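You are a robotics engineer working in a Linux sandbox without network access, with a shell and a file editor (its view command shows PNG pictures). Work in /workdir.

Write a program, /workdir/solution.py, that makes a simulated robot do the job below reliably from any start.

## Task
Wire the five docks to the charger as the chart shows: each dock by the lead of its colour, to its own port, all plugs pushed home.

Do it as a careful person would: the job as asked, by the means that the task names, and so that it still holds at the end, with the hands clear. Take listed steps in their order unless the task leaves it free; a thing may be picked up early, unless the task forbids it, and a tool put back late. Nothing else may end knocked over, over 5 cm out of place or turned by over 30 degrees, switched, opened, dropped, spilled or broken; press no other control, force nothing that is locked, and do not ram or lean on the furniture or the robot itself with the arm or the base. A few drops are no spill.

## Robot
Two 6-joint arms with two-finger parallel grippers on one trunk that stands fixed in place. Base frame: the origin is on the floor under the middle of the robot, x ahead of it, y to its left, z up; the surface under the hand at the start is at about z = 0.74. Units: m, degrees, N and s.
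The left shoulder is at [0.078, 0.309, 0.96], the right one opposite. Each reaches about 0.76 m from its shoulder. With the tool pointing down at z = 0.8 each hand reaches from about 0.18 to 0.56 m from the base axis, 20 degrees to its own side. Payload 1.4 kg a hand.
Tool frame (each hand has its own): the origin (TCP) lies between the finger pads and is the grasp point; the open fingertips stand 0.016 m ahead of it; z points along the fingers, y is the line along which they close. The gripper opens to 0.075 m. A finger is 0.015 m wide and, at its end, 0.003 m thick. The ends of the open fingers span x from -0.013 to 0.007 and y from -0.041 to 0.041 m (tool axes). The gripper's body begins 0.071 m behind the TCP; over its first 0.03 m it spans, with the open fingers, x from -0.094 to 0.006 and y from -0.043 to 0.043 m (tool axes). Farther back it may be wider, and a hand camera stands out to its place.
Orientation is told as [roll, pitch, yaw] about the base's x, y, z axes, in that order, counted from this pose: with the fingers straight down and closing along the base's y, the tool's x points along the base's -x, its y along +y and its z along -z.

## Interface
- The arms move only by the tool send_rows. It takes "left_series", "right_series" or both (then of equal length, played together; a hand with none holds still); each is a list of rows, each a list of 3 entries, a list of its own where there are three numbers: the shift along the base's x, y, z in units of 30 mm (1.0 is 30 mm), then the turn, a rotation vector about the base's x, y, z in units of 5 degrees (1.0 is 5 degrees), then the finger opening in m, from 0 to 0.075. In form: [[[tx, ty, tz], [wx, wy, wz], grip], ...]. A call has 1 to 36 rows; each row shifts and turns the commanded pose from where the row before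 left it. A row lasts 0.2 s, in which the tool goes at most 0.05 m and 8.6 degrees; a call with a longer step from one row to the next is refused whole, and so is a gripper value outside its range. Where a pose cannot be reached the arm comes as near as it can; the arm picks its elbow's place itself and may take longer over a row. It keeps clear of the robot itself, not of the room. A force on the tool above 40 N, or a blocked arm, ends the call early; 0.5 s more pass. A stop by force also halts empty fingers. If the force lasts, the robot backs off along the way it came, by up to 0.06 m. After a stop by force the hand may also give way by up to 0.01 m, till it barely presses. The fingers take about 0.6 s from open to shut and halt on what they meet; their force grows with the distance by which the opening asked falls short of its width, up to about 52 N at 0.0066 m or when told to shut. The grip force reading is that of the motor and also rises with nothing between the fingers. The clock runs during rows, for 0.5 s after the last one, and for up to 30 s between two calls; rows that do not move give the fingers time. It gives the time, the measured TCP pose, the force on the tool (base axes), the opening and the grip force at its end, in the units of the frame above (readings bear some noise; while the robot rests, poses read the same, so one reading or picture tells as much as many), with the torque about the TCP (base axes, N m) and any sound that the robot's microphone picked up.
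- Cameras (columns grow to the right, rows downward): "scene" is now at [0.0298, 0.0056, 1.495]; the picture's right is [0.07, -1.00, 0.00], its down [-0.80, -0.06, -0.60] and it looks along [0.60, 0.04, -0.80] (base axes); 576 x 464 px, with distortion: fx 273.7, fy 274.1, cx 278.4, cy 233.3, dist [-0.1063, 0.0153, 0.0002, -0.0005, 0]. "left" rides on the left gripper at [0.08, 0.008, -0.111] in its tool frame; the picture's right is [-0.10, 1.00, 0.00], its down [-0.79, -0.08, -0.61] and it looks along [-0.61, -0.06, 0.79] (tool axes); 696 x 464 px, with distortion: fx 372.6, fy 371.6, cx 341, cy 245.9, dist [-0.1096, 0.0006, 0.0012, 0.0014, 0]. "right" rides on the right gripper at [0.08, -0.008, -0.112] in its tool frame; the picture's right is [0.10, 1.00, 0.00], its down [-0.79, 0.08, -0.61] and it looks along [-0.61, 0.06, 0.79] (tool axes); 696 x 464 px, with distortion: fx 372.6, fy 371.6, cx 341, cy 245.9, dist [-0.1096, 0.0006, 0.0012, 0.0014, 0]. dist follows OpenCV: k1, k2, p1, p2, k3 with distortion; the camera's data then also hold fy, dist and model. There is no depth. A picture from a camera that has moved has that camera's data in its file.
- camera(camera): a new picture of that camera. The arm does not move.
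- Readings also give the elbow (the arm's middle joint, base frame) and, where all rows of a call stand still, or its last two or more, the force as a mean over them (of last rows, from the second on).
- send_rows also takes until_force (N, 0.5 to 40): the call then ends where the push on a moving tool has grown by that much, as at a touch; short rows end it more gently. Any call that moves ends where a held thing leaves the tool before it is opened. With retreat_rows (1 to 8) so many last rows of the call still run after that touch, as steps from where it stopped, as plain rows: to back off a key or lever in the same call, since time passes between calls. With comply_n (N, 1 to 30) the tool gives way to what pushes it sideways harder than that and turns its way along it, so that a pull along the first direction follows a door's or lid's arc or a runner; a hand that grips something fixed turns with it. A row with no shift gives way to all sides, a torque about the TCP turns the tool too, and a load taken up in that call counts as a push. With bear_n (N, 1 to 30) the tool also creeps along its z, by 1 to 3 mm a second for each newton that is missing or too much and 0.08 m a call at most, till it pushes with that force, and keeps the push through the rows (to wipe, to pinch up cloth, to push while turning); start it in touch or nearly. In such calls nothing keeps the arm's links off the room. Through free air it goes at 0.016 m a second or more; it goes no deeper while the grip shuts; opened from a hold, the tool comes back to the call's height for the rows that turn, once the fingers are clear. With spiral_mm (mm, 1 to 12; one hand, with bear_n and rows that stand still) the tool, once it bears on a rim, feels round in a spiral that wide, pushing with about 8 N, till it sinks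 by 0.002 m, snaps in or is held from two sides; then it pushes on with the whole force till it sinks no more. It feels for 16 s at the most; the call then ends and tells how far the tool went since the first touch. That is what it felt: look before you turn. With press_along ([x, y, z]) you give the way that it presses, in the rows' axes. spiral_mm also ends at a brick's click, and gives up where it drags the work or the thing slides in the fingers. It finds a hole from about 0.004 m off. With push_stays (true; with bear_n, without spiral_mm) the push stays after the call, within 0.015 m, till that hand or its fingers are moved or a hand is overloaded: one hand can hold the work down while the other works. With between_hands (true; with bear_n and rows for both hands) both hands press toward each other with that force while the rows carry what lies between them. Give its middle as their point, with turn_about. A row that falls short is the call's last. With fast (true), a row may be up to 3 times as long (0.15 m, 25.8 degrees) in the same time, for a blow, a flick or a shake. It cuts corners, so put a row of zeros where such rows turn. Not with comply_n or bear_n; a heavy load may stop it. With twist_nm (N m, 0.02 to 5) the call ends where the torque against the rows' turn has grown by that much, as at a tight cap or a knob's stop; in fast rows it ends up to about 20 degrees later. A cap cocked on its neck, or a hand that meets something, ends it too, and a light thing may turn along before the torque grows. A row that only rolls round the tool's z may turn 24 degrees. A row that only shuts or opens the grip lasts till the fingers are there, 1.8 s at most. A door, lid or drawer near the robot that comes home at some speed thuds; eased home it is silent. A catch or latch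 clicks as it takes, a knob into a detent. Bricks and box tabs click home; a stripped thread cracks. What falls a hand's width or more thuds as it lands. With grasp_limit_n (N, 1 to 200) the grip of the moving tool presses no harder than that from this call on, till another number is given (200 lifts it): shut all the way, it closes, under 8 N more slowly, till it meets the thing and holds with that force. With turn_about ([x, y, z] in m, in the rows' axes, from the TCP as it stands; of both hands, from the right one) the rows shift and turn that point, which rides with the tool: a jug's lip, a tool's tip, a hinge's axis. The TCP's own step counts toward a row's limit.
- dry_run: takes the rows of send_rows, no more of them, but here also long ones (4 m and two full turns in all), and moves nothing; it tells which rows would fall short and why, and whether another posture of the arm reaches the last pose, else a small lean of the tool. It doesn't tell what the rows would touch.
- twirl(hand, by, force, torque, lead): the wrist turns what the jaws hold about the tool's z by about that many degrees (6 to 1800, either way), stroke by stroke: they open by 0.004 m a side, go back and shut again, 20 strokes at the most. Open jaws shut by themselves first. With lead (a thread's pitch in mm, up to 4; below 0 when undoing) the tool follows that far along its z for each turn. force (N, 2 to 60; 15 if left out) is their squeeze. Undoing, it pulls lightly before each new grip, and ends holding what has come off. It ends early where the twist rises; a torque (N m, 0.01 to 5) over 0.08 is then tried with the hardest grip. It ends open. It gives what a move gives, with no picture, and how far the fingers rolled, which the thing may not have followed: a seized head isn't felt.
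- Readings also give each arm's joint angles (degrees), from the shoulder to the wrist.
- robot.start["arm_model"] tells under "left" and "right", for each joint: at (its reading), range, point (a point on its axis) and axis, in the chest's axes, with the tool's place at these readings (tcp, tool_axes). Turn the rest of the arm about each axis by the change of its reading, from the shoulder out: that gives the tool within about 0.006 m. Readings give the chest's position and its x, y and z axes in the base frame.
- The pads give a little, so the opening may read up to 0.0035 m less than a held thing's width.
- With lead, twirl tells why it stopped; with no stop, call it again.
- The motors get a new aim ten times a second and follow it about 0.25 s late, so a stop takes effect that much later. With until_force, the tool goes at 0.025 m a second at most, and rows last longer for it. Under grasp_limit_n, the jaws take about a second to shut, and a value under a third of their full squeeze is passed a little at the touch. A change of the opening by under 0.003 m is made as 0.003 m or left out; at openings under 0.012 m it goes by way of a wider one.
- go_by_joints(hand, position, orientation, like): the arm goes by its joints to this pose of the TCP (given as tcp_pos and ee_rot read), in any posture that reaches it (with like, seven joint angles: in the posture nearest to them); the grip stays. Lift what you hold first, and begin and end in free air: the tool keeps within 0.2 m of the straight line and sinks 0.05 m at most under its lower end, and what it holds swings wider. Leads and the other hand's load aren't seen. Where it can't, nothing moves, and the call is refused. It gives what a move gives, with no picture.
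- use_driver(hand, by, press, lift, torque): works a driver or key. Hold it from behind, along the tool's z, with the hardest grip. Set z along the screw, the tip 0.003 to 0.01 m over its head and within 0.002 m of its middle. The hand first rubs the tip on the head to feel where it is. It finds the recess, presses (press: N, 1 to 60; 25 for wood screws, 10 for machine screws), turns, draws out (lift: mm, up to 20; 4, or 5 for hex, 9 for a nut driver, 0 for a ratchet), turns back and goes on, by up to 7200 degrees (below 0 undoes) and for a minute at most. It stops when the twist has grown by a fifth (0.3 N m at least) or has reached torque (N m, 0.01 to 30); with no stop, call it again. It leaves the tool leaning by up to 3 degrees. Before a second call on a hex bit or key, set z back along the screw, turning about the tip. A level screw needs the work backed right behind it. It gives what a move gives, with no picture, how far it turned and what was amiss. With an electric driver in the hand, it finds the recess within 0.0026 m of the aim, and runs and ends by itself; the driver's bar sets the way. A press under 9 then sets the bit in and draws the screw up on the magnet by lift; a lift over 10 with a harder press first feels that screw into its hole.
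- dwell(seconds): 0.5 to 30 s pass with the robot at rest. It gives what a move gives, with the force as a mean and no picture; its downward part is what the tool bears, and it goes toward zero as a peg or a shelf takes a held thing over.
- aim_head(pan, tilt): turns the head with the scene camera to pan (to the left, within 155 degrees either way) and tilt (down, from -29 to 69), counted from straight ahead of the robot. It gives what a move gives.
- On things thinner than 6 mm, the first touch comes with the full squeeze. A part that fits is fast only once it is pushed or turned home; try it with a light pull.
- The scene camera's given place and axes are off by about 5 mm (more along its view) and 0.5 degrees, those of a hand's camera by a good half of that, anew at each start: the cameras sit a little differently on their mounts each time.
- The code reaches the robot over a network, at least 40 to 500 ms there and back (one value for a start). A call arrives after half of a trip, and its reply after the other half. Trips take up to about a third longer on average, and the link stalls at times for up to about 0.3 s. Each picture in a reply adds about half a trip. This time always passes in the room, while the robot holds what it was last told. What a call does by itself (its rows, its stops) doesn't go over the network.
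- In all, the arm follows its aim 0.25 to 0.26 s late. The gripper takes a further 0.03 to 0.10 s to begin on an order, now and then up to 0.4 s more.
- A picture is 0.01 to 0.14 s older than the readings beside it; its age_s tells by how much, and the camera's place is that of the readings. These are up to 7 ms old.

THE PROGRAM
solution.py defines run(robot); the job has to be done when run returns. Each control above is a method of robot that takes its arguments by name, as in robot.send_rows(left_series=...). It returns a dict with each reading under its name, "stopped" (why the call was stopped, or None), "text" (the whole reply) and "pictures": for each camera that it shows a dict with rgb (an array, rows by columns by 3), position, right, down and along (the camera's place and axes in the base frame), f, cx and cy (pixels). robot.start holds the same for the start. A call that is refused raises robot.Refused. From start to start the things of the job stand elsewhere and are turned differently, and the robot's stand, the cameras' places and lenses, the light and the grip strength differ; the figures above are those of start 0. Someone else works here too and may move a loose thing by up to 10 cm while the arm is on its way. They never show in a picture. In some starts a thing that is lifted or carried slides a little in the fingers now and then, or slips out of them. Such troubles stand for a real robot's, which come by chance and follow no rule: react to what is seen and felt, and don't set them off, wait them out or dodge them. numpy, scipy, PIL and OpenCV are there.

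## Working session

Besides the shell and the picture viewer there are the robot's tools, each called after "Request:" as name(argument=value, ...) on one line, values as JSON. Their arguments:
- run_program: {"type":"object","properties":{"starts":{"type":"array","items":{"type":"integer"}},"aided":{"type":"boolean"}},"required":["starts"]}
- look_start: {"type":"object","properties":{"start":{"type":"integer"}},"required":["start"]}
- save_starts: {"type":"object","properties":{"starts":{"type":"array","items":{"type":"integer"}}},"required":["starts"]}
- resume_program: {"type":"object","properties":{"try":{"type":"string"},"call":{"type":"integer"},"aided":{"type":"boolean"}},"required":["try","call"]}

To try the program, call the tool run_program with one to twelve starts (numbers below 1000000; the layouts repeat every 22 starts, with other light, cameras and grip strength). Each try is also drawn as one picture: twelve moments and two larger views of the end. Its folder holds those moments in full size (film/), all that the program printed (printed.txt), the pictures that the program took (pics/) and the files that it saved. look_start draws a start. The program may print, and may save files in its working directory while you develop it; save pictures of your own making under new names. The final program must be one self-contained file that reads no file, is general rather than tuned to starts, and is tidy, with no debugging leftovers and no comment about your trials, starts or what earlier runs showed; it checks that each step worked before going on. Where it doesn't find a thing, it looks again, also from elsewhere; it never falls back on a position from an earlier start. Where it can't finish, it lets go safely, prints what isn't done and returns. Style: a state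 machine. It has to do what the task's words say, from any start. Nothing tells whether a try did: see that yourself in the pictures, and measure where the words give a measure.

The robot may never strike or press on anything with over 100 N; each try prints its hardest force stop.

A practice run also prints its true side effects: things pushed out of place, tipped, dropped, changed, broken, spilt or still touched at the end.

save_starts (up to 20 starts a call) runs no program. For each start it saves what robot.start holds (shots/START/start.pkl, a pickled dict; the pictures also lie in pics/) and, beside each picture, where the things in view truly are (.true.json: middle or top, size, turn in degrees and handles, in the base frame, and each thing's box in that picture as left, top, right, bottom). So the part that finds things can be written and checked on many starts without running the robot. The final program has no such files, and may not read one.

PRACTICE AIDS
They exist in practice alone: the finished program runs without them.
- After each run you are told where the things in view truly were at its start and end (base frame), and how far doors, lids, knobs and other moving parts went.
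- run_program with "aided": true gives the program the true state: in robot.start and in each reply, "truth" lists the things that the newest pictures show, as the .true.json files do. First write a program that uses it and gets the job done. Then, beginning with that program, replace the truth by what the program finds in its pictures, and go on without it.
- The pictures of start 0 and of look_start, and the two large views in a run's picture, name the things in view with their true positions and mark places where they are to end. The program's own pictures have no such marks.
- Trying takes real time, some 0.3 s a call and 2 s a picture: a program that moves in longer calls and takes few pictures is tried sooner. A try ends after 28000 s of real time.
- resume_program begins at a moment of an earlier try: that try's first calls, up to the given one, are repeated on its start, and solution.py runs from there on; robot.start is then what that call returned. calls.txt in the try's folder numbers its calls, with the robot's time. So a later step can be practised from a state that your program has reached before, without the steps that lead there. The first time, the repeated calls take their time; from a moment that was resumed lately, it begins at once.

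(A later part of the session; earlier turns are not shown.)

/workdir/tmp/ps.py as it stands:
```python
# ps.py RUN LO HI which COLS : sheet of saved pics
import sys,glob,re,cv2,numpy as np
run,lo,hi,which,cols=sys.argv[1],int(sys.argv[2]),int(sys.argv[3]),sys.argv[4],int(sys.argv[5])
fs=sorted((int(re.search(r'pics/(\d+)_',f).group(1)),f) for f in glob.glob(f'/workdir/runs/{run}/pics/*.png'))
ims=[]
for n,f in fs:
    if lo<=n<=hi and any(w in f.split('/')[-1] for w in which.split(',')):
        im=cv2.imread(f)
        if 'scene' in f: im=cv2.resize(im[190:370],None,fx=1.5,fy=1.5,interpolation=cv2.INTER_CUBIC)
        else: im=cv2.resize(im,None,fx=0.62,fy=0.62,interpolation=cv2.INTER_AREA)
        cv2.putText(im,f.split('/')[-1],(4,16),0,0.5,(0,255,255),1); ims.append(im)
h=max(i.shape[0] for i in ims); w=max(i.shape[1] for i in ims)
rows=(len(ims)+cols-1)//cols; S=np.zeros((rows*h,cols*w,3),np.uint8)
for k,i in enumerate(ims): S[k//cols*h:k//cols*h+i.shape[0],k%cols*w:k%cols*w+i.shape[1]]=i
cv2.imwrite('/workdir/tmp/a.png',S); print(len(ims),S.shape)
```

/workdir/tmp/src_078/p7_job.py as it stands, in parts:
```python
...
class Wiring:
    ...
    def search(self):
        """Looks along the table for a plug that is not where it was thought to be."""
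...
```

View /workdir/tmp/a.png

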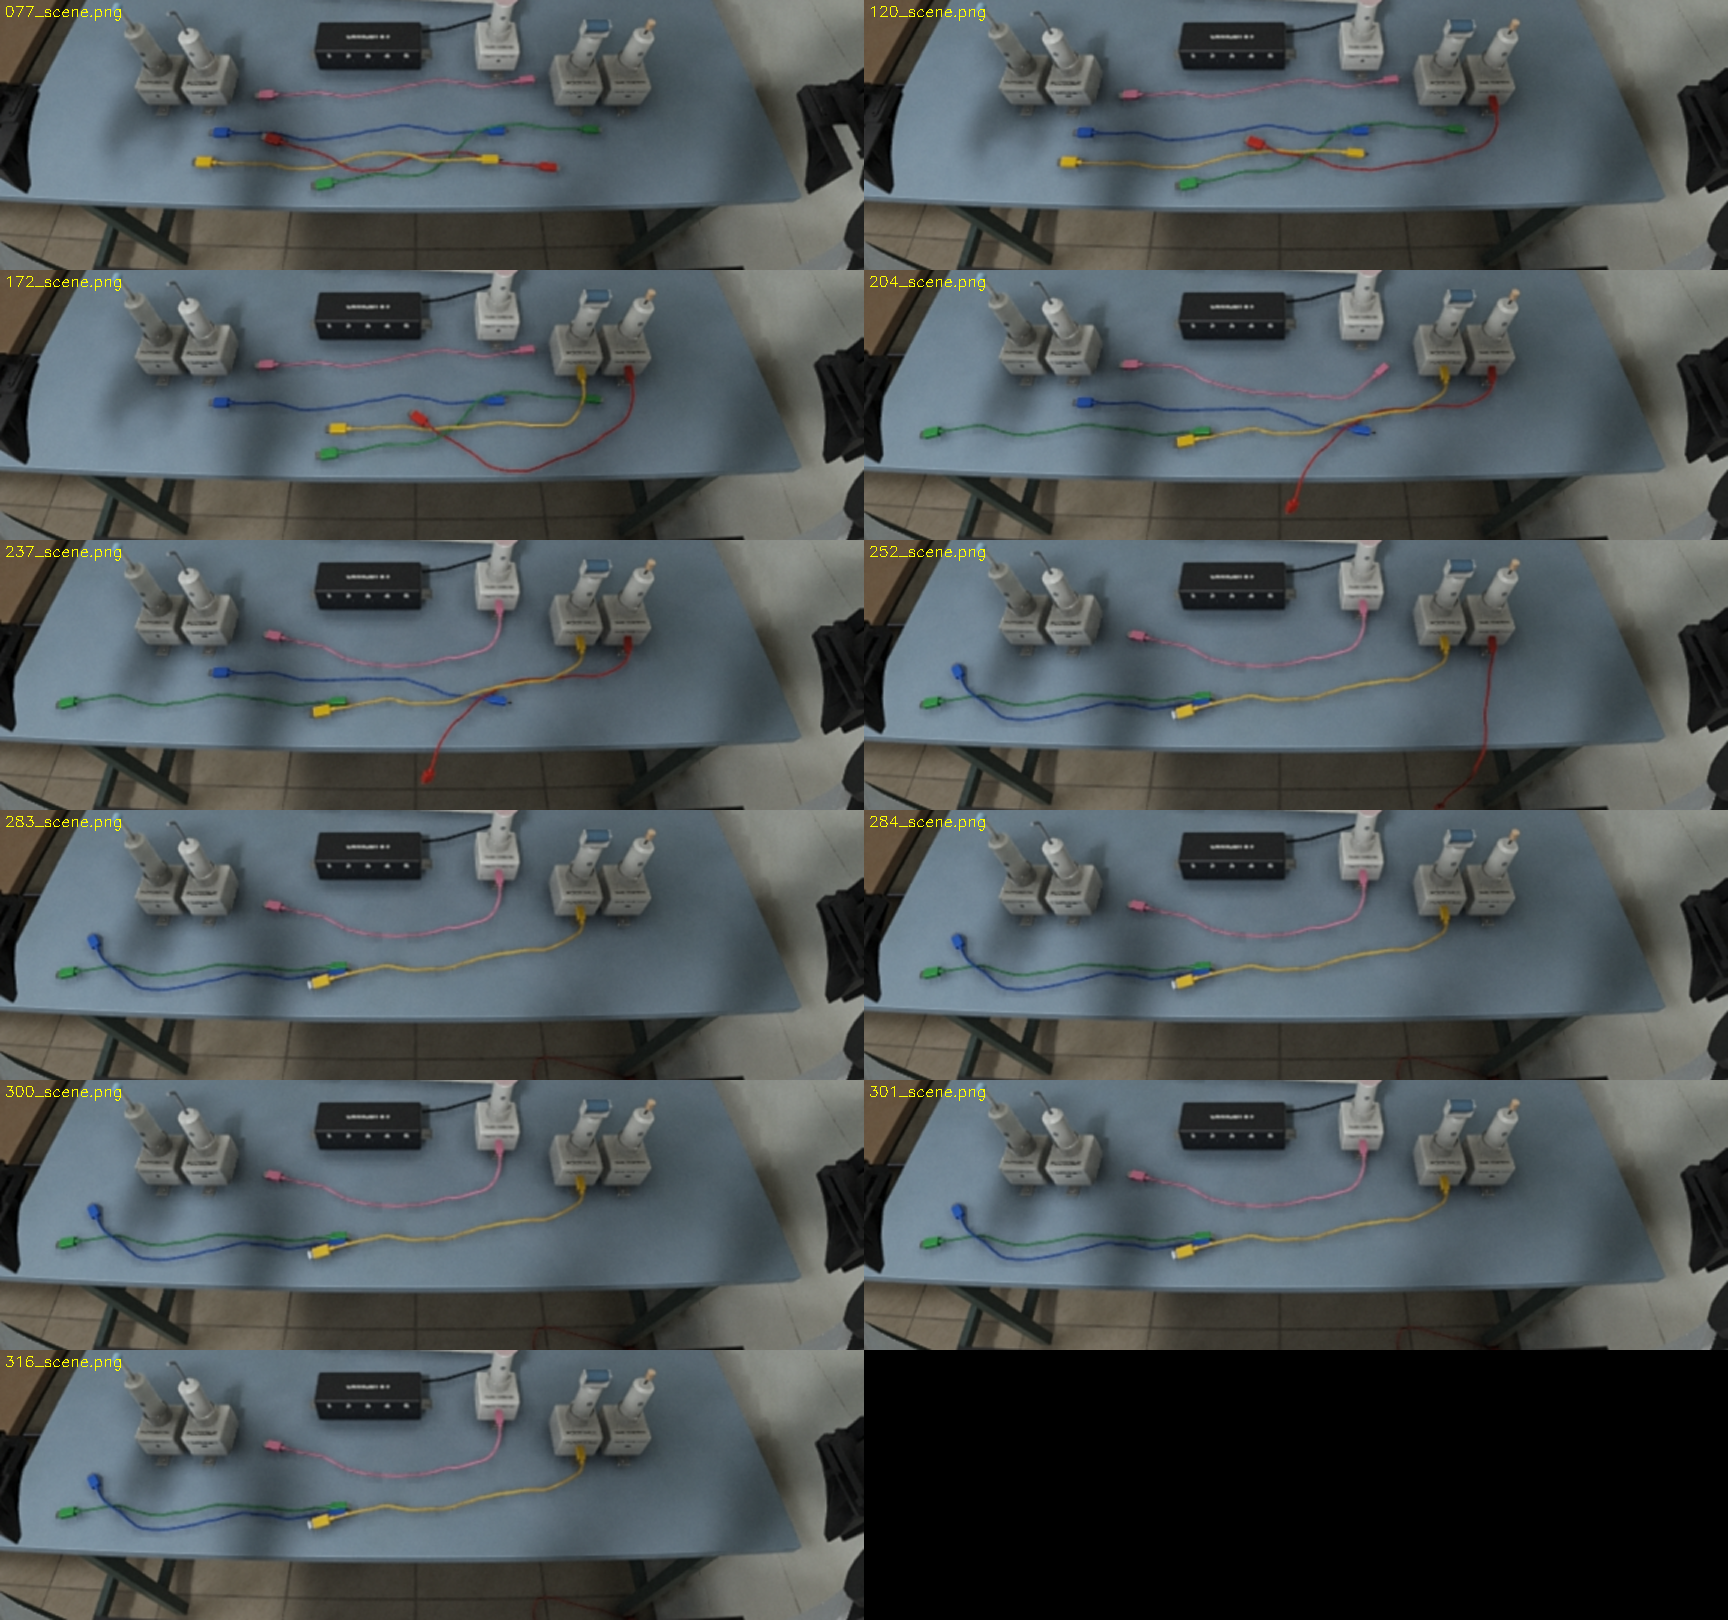

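```bash
cd /workdir && python3 tmp/ps.py 079_start700 253 283 left,right 4; sed -n 196,236p runs/079_start700/calls.txt | awk '{printf "%s:%s:%s ", $1,$2,substr($4,1,4)}'; ls runs/079_start700/pics | grep png | sort -n | awk -F_ '$1>=250 && $1<=285' | tr '\n' ' '
```

```text
8 (576, 1728, 3)
196:450.7:send 197:452.2:send 198:454.3:send 199:455.2:go_b 200:460.3:send 201:460.6:came 202:464.9:send 203:465.1:came 204:471.0:send 205:473.1:send 206:473.3:came 207:475.9:send 208:477.6:send 209:479.7:send 210:484.0:send 211:486.3:send 212:488.2:send 213:490.5:send 214:494.1:send 215:494.3:came 216:498.7:send 217:498.9:came 218:501.2:send 219:501.4:came 220:503.6:send 221:503.8:came 222:506.5:send 223:509.6:send 224:511.4:send 225:513.0:send 226:514.7:send 227:520.1:send 228:522.8:send 229:524.7:send 230:526.2:send 231:528.3:send 232:533.2:send 233:536.4:send 234:536.6:came 235:540.0:send 236:540.2:came 252_scene.png 254_right.png 256_right.png 258_right.png 272_right.png 274_right.png 276_right.png 278_right.png 280_right.png 283_scene.png 284_scene.png 
```

View /workdir/tmp/a.png

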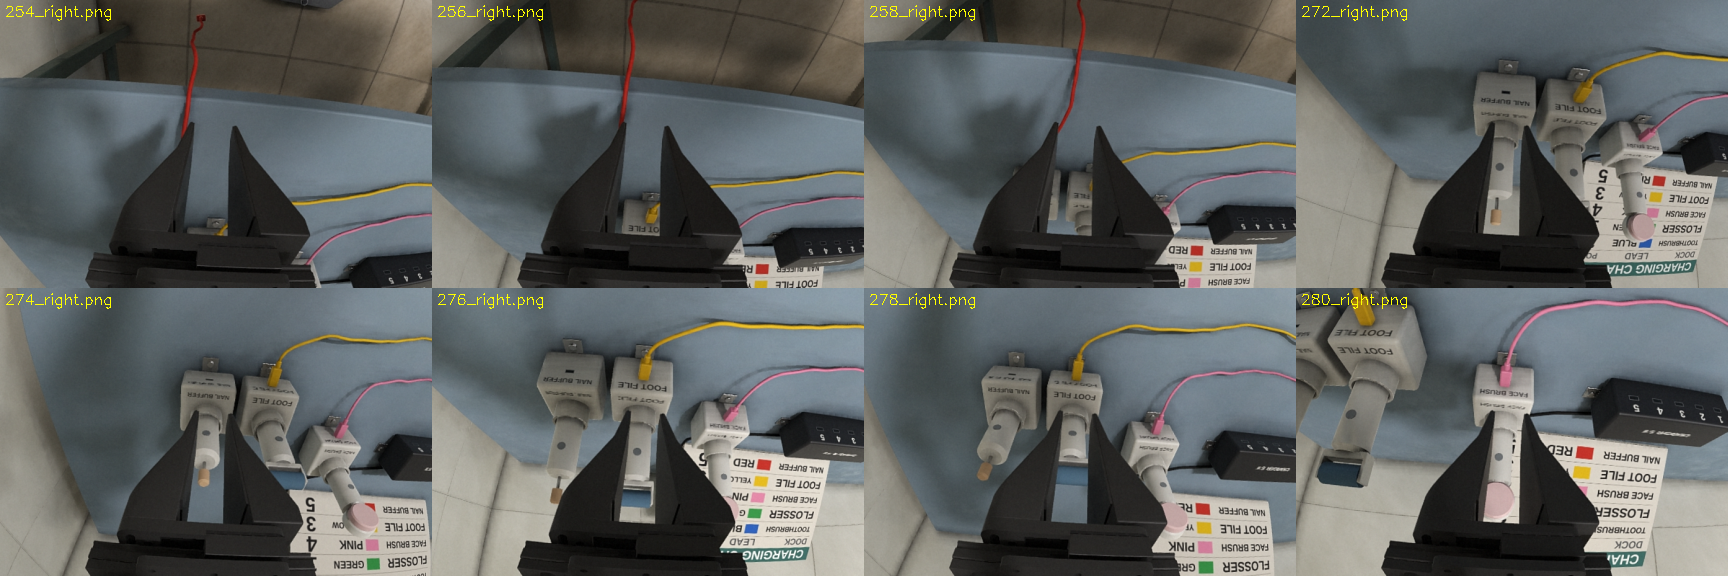

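```bash
cd /workdir && cat src/p2_arm.py; cat dev/resume.py dev/mkcase.py dev/x3.py; ls dev
```

```text
class View:
    """One picture with its lens and the place it was taken from."""

    def __init__(self, picture):
        self.rgb = np.asarray(picture["rgb"])
        self.lens = np.array([[picture["f"], 0, picture["cx"]],
                              [0, picture.get("fy", picture["f"]), picture["cy"]], [0, 0, 1.0]])
        self.dist = np.array(picture.get("dist", np.zeros(5)), float)
        axes = np.transpose([picture["right"], picture["down"], picture["along"]])
        self.told = np.array(picture["position"], float), Rotation.from_matrix(axes).as_matrix()
        self.origin, self.axes = self.told

    def pixels(self, local):
        """Pixels of points in camera axes; points well out of view land far outside."""
        depth = np.maximum(local[..., 2], 1e-4)
        x, y = local[..., 0] / depth, local[..., 1] / depth
        r = np.minimum(x * x + y * y, 2.5)
        k1, k2, p1, p2, k3 = self.dist
        gain = 1 + r * (k1 + r * (k2 + r * k3))
        x0, y0 = np.clip(x, -2, 2), np.clip(y, -2, 2)
        bent = np.stack([x * gain + 2 * p1 * x0 * y0 + p2 * (r + 2 * x0 * x0),
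                         y * gain + 2 * p2 * x0 * y0 + p1 * (r + 2 * y0 * y0)], -1)
        return bent * np.diag(self.lens)[:2] + self.lens[:2, 2]

    def project(self, points):
        return self.pixels((points - self.origin) @ self.axes)

    def sees(self, points, border=0):
        uv = self.project(points)
        return ((uv >= border) & (uv <= np.array(self.rgb.shape[1::-1]) - 1 - border)).all(-1)

    def rays(self, uv):
        uv = np.asarray(uv, float)
        flat = cv2.undistortPointsIter(uv.reshape(-1, 1, 2), self.lens, self.dist, None, None,
                                       (cv2.TERM_CRITERIA_COUNT, 25, 0)).reshape(uv.shape)
        return np.concatenate([flat, np.ones(uv.shape[:-1] + (1,))], -1) @ self.axes.T

    def on_plane(self, uv, axis, value):
        rays = self.rays(uv)
        return self.origin + rays * ((value - self.origin[axis]) / rays[..., axis])[..., None]

    def sample(self, image, points, smooth=cv2.INTER_LINEAR):
        """The image at a grid of points in space; zero where they are out of view."""
        uv = np.clip(self.project(points), -1e4, 1e4).astype(np.float32)
        return cv2.remap(image, uv[..., 0], uv[..., 1], smooth)


# ----------------------------------------------------------------------------
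# One arm: where its hand truly is, and how to move it in spite of soft joints.
# ----------------------------------------------------------------------------

OPEN = 0.075
OFFSET, SHIFT, MOUNT_TURN, MOUNT_SHIFT, PLAY, SAG = (
    slice(0, 6), slice(6, 9), slice(9, 12), slice(12, 15), slice(15, 21), slice(21, 27))
MODEL_PRIOR = np.r_[np.zeros(15), DEG * np.array([.22, .06, .03, 0, .1, 0]),
                    0, .0015, .002, .006, .002, 0]
MODEL_DOUBT = np.r_[DEG * np.array([1, 1.5, 1.5, 4, 4, 4]), [.03] * 3, [.5 * DEG] * 3, [.003] * 3,
                    DEG * np.array([.08, .05, .04, .04, .08, .04]),
                    1e-5, .0007, .001, .002, .002, 1e-5]
SOFTNESS = np.array([.0135, .014, .015, .107, .105, .1])    # radians per newton metre
PLAY_WIDTH = 0.2 * DEG


class Arm:
    def __init__(self, robot, side):
        self.robot, self.side = robot, side
        chest = np.array([0, 0, round(robot.start["chest position"][2], 3)])
        self.linkage = Linkage(robot.start["arm_model"][side], chest)
        self.friction = Friction()
        self.model = MODEL_PRIOR.copy()
        tcp, axes = self.linkage.start
        origin, camera = View(robot.start["pictures"][side]).told
        self.mount = (origin - tcp) @ axes, axes.T @ camera
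        self.q = self.command = self.linkage.inverse(tcp, axes)[0]
        self.slack = np.zeros(6)
        self.grip = OPEN
        self.reply = robot.start
        self.heard = []
        self.adrift = False

    # -- the calibrated model

    def true_pose(self, q, slack, model=None, load=None):
        model = self.model if model is None else model
        load = self.linkage.weight_torque(q) if load is None else load
        tcp, axes, _, _ = self.linkage.forward(
            q + model[OFFSET] - model[PLAY] * slack + model[SAG] * load)
        return tcp + model[SHIFT], axes

    def camera_in_tool(self, model=None):
        model = self.model if model is None else model
        return self.mount[0] + model[MOUNT_SHIFT], spin(model[MOUNT_TURN]) @ self.mount[1]

    def camera_pose(self, tcp, axes, model=None):
        origin, camera = self.camera_in_tool(model)
        return tcp + axes @ origin, axes @ camera

    def joints_for(self, tcp, axes):
        """Motor angles (play left aside) for a true pose, and their margin."""
        q, margin = self.linkage.inverse(tcp - self.model[SHIFT], axes)
        motors = q - self.model[OFFSET] - self.model[SAG] * self.linkage.weight_torque(q)
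        limits = self.linkage.limits
        return motors, np.minimum(margin, np.minimum(motors - limits[:, 0], limits[:, 1] - motors).min(-1))

    @property
    def pose(self):
        return self.true_pose(self.q, self.slack)

    @property
    def width(self):
        return self.reply[self.side + "_width"]

    def look(self):
        view = View(self.robot.camera(camera=self.side)["pictures"][self.side])
        axes = view.told[1] @ self.mount[1].T
        self.note(self.linkage.inverse(view.told[0] - axes @ self.mount[0], axes)[0])
        view.arm, view.q, view.slack, view.width = self, self.q, self.slack, self.width
        return self.place(view)

    def place(self, view):
        view.tool = self.true_pose(view.q, view.slack)
        view.origin, view.axes = self.camera_pose(*view.tool)
        return view

    # -- moving

    def note(self, q):
        self.slack = np.clip(self.slack + (q - self.q) / PLAY_WIDTH, -1, 1)
        self.q = q

    def read(self, reply):
        self.reply = reply
        axes = Rotation.from_euler("xyz", reply[self.side + "_ee_rot"], degrees=True).as_matrix()
        self.note(self.linkage.inverse(np.array(reply[self.side + "_tcp_pos"]), axes @ turn(1, np.pi))[0])

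    def send(self, commands, hold):
        """Plays joint commands as rows; returns why the robot stopped, or None."""
        commands = np.vstack([self.command, commands])
        tcp, axes, _, _ = self.linkage.forward(commands)
        rows = []
        for k in range(1, len(commands)):
            shift, twist = tcp[k] - tcp[k - 1], spin_between(axes[k], axes[k - 1]) / DEG
            n = int(max(length(shift) / 0.049, length(twist) / 8.5)) + 1
            rows += [[(shift / 0.03 / n).tolist(), (twist / 5 / n).tolist(), self.grip]] * n
        rows += [[[0, 0, 0], [0, 0, 0], self.grip]] * hold
        self.command = commands[-1]
        for part in np.array_split(np.arange(len(rows)), (len(rows) + 35) // 36):
            reply = self.robot.send_rows(**{self.side + "_series": [rows[k] for k in part]})
            self.adrift |= bool(reply["stopped"]) or "out of reach" in reply["text"]
            if reply.get("heard"):
                self.heard.append(str(reply["heard"]))
            if reply["stopped"]:
                break
        return reply

    def follow(self, tcp, axes, force=None, hold=2, free=True):
        """Follows true poses, one a row, leading each joint by its friction.

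        force: one push per row (newtons, base axes) and the point where it acts.
        """
        links, margin = self.joints_for(tcp, axes)
        if margin.min() < 0.5 * DEG:
            raise Setback("a pose is out of reach")
        loads = self.linkage.weight_torque(links)
        play = self.model[PLAY]
        start = self.q
        target, link = self.q.copy(), self.q - play * self.slack
        middle = self.friction.lag(loads[0], 0)
        lead = np.clip((self.command - self.q - middle) / (self.friction.lag(loads[0], 1) - middle), -.6, .6)
        way, turned, commands = np.zeros(6), self.q.copy(), []
        for wanted, load in zip(links, loads):
            moves = abs(wanted - link) > np.where(np.sign(wanted - link) == way, 0, 0.08 * DEG)
            new_way = np.where(moves, np.sign(wanted - link), way)
            turned = np.where(new_way != way, target, turned)
            link = np.where(moves, wanted, link)
            target = np.where(moves, wanted + play * new_way, target)
            way = new_way
            commands.append(target + self.friction.lag(load, np.where(way != 0, way, lead * 0.5)))
        commands = np.array(commands)
        if force is not None:
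            pushes, point = force
            _, _, points, hinges = self.linkage.forward(links)
            levers = np.cross(hinges, point - self.model[SHIFT] - points)
            commands += apply(levers, pushes) * SOFTNESS
        reply = self.send(commands, hold)
        self.note(turned)
        self.read(reply)
        if reply["stopped"]:
            self.command = self.q.copy()
        elif free and force is None and hold >= 2 and not self.adrift:
            settled = (self.q - turned) * way > 0.7 * DEG
            self.friction.learn(loads[-1], way * settled, self.command - self.q, length(self.q - start))
        return reply["stopped"]

    def settle(self):
        """In free air after a stop: makes the robot's command known again."""
        if self.adrift:
            reply, q = self.reply, self.q
            self.read(self.robot.go_by_joints(
                hand=self.side, position=list(reply[self.side + "_tcp_pos"]),
                orientation=list(reply[self.side + "_ee_rot"]), like=list(reply[self.side + "_joint angles"])))
            self.command, self.adrift = q, False

    @staticmethod
    def sweep(poses, step, twist, ease=True):
        """Rows through a list of poses, slowing down at the end."""
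        legs = [(a, b[0] - a[0], spin_between(b[1], a[1])) for a, b in zip(poses, poses[1:])]
        spans = np.array([max(length(d) / step, length(w) / twist, 1e-6) for _, d, w in legs])
        total = spans.sum()
        tail = [gap for gap in (0.85, 0.3, 0.08) if gap < total * 0.8] if ease else []
        run = total - (tail[0] if tail else 0)
        marks = np.r_[np.linspace(0, run, int(np.ceil(run)) + 1)[1:], total - np.array(tail[1:] + [0] * bool(tail))]
        tcp, axes = [], []
        for mark in marks:
            k = min(np.searchsorted(np.cumsum(spans), mark - 1e-9), len(legs) - 1)
            (p, a), d, w = legs[k]
            part = (mark - spans[:k].sum()) / spans[k]
            tcp.append(p + d * part)
            axes.append(spin(w * part) @ a)
        return np.array(tcp), np.array(axes)

    def move(self, *poses, step=0.03, twist=6.5 * DEG, hold=2, free=True):
        self.travel(*self.sweep([self.pose, *poses], step, twist), hold=hold, free=free)

    def travel(self, tcp, axes, **options):
        stop = self.follow(tcp, axes, **options)
        if stop:
            raise Setback(f"the {self.side} arm stopped: {stop}")

    def rise(self, height):
        """Lifts the hand from wherever it is, as straight as the joints' limits allow."""
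        q, commands = self.q, []
        for _ in range(4):
            tcp, _, points, hinges = self.linkage.forward(q)
            rates = np.hstack([np.cross(hinges, tcp - points), 0.05 * hinges]).T
            room = (self.linkage.limits - q[:, None]) * 0.5 + [0.2 * DEG, -0.2 * DEG]
            q = q + lsq_linear(rates, np.r_[EZ * height / 4, 0, 0, 0], room.clip(-8 * DEG, 8 * DEG).T).x
            commands.append(q + self.friction.lag(self.linkage.weight_torque(q), np.sign(q - self.q)))
        reply = self.send(np.array(commands), 2)
        self.read(reply)
        if reply["stopped"]:
            self.command = self.q.copy()

    def set_grip(self, opening, rows=3):
        self.grip = float(np.clip(opening, 0, OPEN))
        reply = self.send(np.empty((0, 6)), rows)
        self.read(reply)
        if reply["stopped"]:
            self.command = self.q.copy()

def restore(robot,run,n):
    """a Wiring as it stood at call n of a run"""
    D=pickle.load(open(f'/workdir/runs/{run}/log.pkl','rb')); now=robot.start
    R=Rec(robot); R.start=D['start']; R.n=n; w=Dev(R)
    for a in w.arms:
        a.model=D['models'][a.side]; a.read(now); a.slack=np.zeros(6); a.command=a.q.copy(); a.adrift=True
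        a.grip=0.0 if a.width<0.02 else a.width
        if 'friction' in D: a.friction.__dict__.update(D['friction'][a.side])
    w.eyes={}
    for k,e in D['eyes'].items():
        eye=Eye.__new__(Eye); eye.__dict__.update(e); w.eyes[{a.side:a for a in w.arms}.get(k,k)]=eye
    w.survey=s=Survey.__new__(Survey); s.sockets=[]
    for d in D['sockets']:
        k=Socket(d['point'],d['in_dock']); k.face=d['face']; m=k.face[58:63,k.face.shape[1]//2:].mean(0); k.round=k.in_dock and m[9:12].mean()<m[:3].mean()/2; s.sockets.append(k)
    s.docks,s.ports=s.sockets[:5],s.sockets[5:]
    h=[r for r in D['log'] if r['what']=='head'][0]['view']; s.mount=np.r_[spin_between(np.eye(3),np.eye(3))+Rotation.from_matrix(h['told'][1].T@h['axes']).as_rotvec(),(h['origin']-h['told'][0])@h['told'][1]]
    feet=np.array([k.point for k in s.sockets])-EZ*(SOCKET_HEIGHT-TABLE)
    w.fixtures=fixture_boxes(s.feet); w.planner=Planner(w.arms,w.fixtures)
    P=np.array([k.point for k in s.sockets]); c=P[7]-S0[7]; w.S=S0+np.r_[np.round(c[:2]/.05)*.05,0]
    for dock,(name,port) in enumerate(zip('blue green pink yellow red'.split(),(1,0,3,2,4))):
        lead=dock if 'colours' in D['eyes']['head'] else list(PALETTE).index(name)
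        f=End(lead,'flat',s.ports[port],f"the {name} lead's charger plug"); m=End(lead,'small',s.docks[dock],f"the {name} lead's dock plug")
        f.other,m.other=m,f; w.ends+=[f,m]
    w.by={nm(e):e for e in w.ends}; w.D=D
    return w
def in_hand(w,name,n):
    r=min((r for r in w.D['log'] if r['what']=='hold'),key=lambda r:abs(r['n']-n)); arm={a.side:a for a in w.arms}[r['view']['arm']]
    p=Plug.__new__(Plug); p.__dict__.update(r['plug']); w.end=w.by[name]; w.end.other.seated=True
    tcp,axes=r['view']['tool']; w.hold=Hold(p,(tcp,axes)); w.hold.pitch=w.hold.first_pitch=np.arccos(-(axes.T@p.axes[:,2])[2])
    w.grip=Grip(arm,PUSH_PITCH); w.rounds=0; w.taken=(arm,tcp,axes); return arm
# mkcase.py RUN N NAME : writes dev/case.py with the ends released before call N
import sys,re
run,n,name=sys.argv[1],int(sys.argv[2]),sys.argv[3]
seat=set()
for l in open(f'/workdir/runs/{run}/say.txt'):
    m=re.match(r'-- (\w+) #(\d+) t=\d+ (\w\w)',l)
    if m and int(m[2])>n: break
    if m and m[1]=='release': seat.add(m[3])
    if m and m[1] in('grasp','locate'): seat.discard(m[3])
open('/workdir/dev/case.py','w').write(f"CASE={run!r},{n},{name!r},{sorted(seat)}\n"); print(sorted(seat))

def run(robot):
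    RUN,N,NAME,SEAT=CASE
    w=restore(robot,RUN,N); w.t0=time.time()
    for a in w.arms: a.settle()
    for k in SEAT: w.by[k].seated=True
    w.head_pose=None; w.LIMIT=9999
    for name in 'choose locate tell_apart search plan grasp set_aside tug carry align push release recover finish inspect reseat'.split():
        setattr(w,name,w.logged(name,getattr(w,name)))
    state=w.choose; e=w.by[NAME]
    while state and not e.seated and e.tries<14:
        try: state=state()
        except w.troubles: state=w.recover
    pickle.dump(dict(log=LOG,models={a.side:a.model for a in w.arms},start=w.D['start'],eyes=w.D['eyes']),open('log.pkl','wb'))
a1.py
a10.py
a11.py
a12.py
a13.py
a2.py
a3.py
a4.py
a5.py
a6.py
a7.py
a8.py
a9.py
base.py
brief.py
cal0.py
case.py
cheat.py
data.py
dbg.py
e1.py
e2.py
e3.py
e4.py
e5.py
ed.py
geo.py
hooks.py
kin.py
mkcase.py
mkres.py
peek.py
plot.py
resume.py
sfm.py
sfm2.py
sfm3.py
sfm4.py
sfm5.py
sfm6.py
sfm7.py
sheet.py
survey_only.py
x1.py
x10.py
x11.py
x12.py
x2.py
x3.py
x4.py
x5.py
x6.py
x7.py
x8.py
x9.py
x_base.py
y1.py
y2.py
y3.py
y4.py
y5.py
z1.py
z2.py
```

```bash
cd /workdir && ls runs/079_start710/pics | grep png | sort -n | tail -12 | tr '\n' ' '; python3 - <<'EOF'
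import glob,re,cv2,numpy as np
fs=sorted((int(re.search(r'pics/(\d+)_',f).group(1)),f) for f in glob.glob('/workdir/runs/079_start710/pics/*.png'))
hand=[f for n,f in fs if 'scene' not in f][-6:]
ims=[cv2.imread(f)[:330,100:600] for f in hand]
cv2.imwrite('/workdir/tmp/a.png',np.vstack([np.hstack(ims[:3]),np.hstack(ims[3:])]))
EOF
```

```text
724_left.png 726_left.png 728_left.png 736_scene.png 738_right.png 740_right.png 742_right.png 744_right.png 747_left.png 749_left.png 751_left.png 753_scene.png 
```

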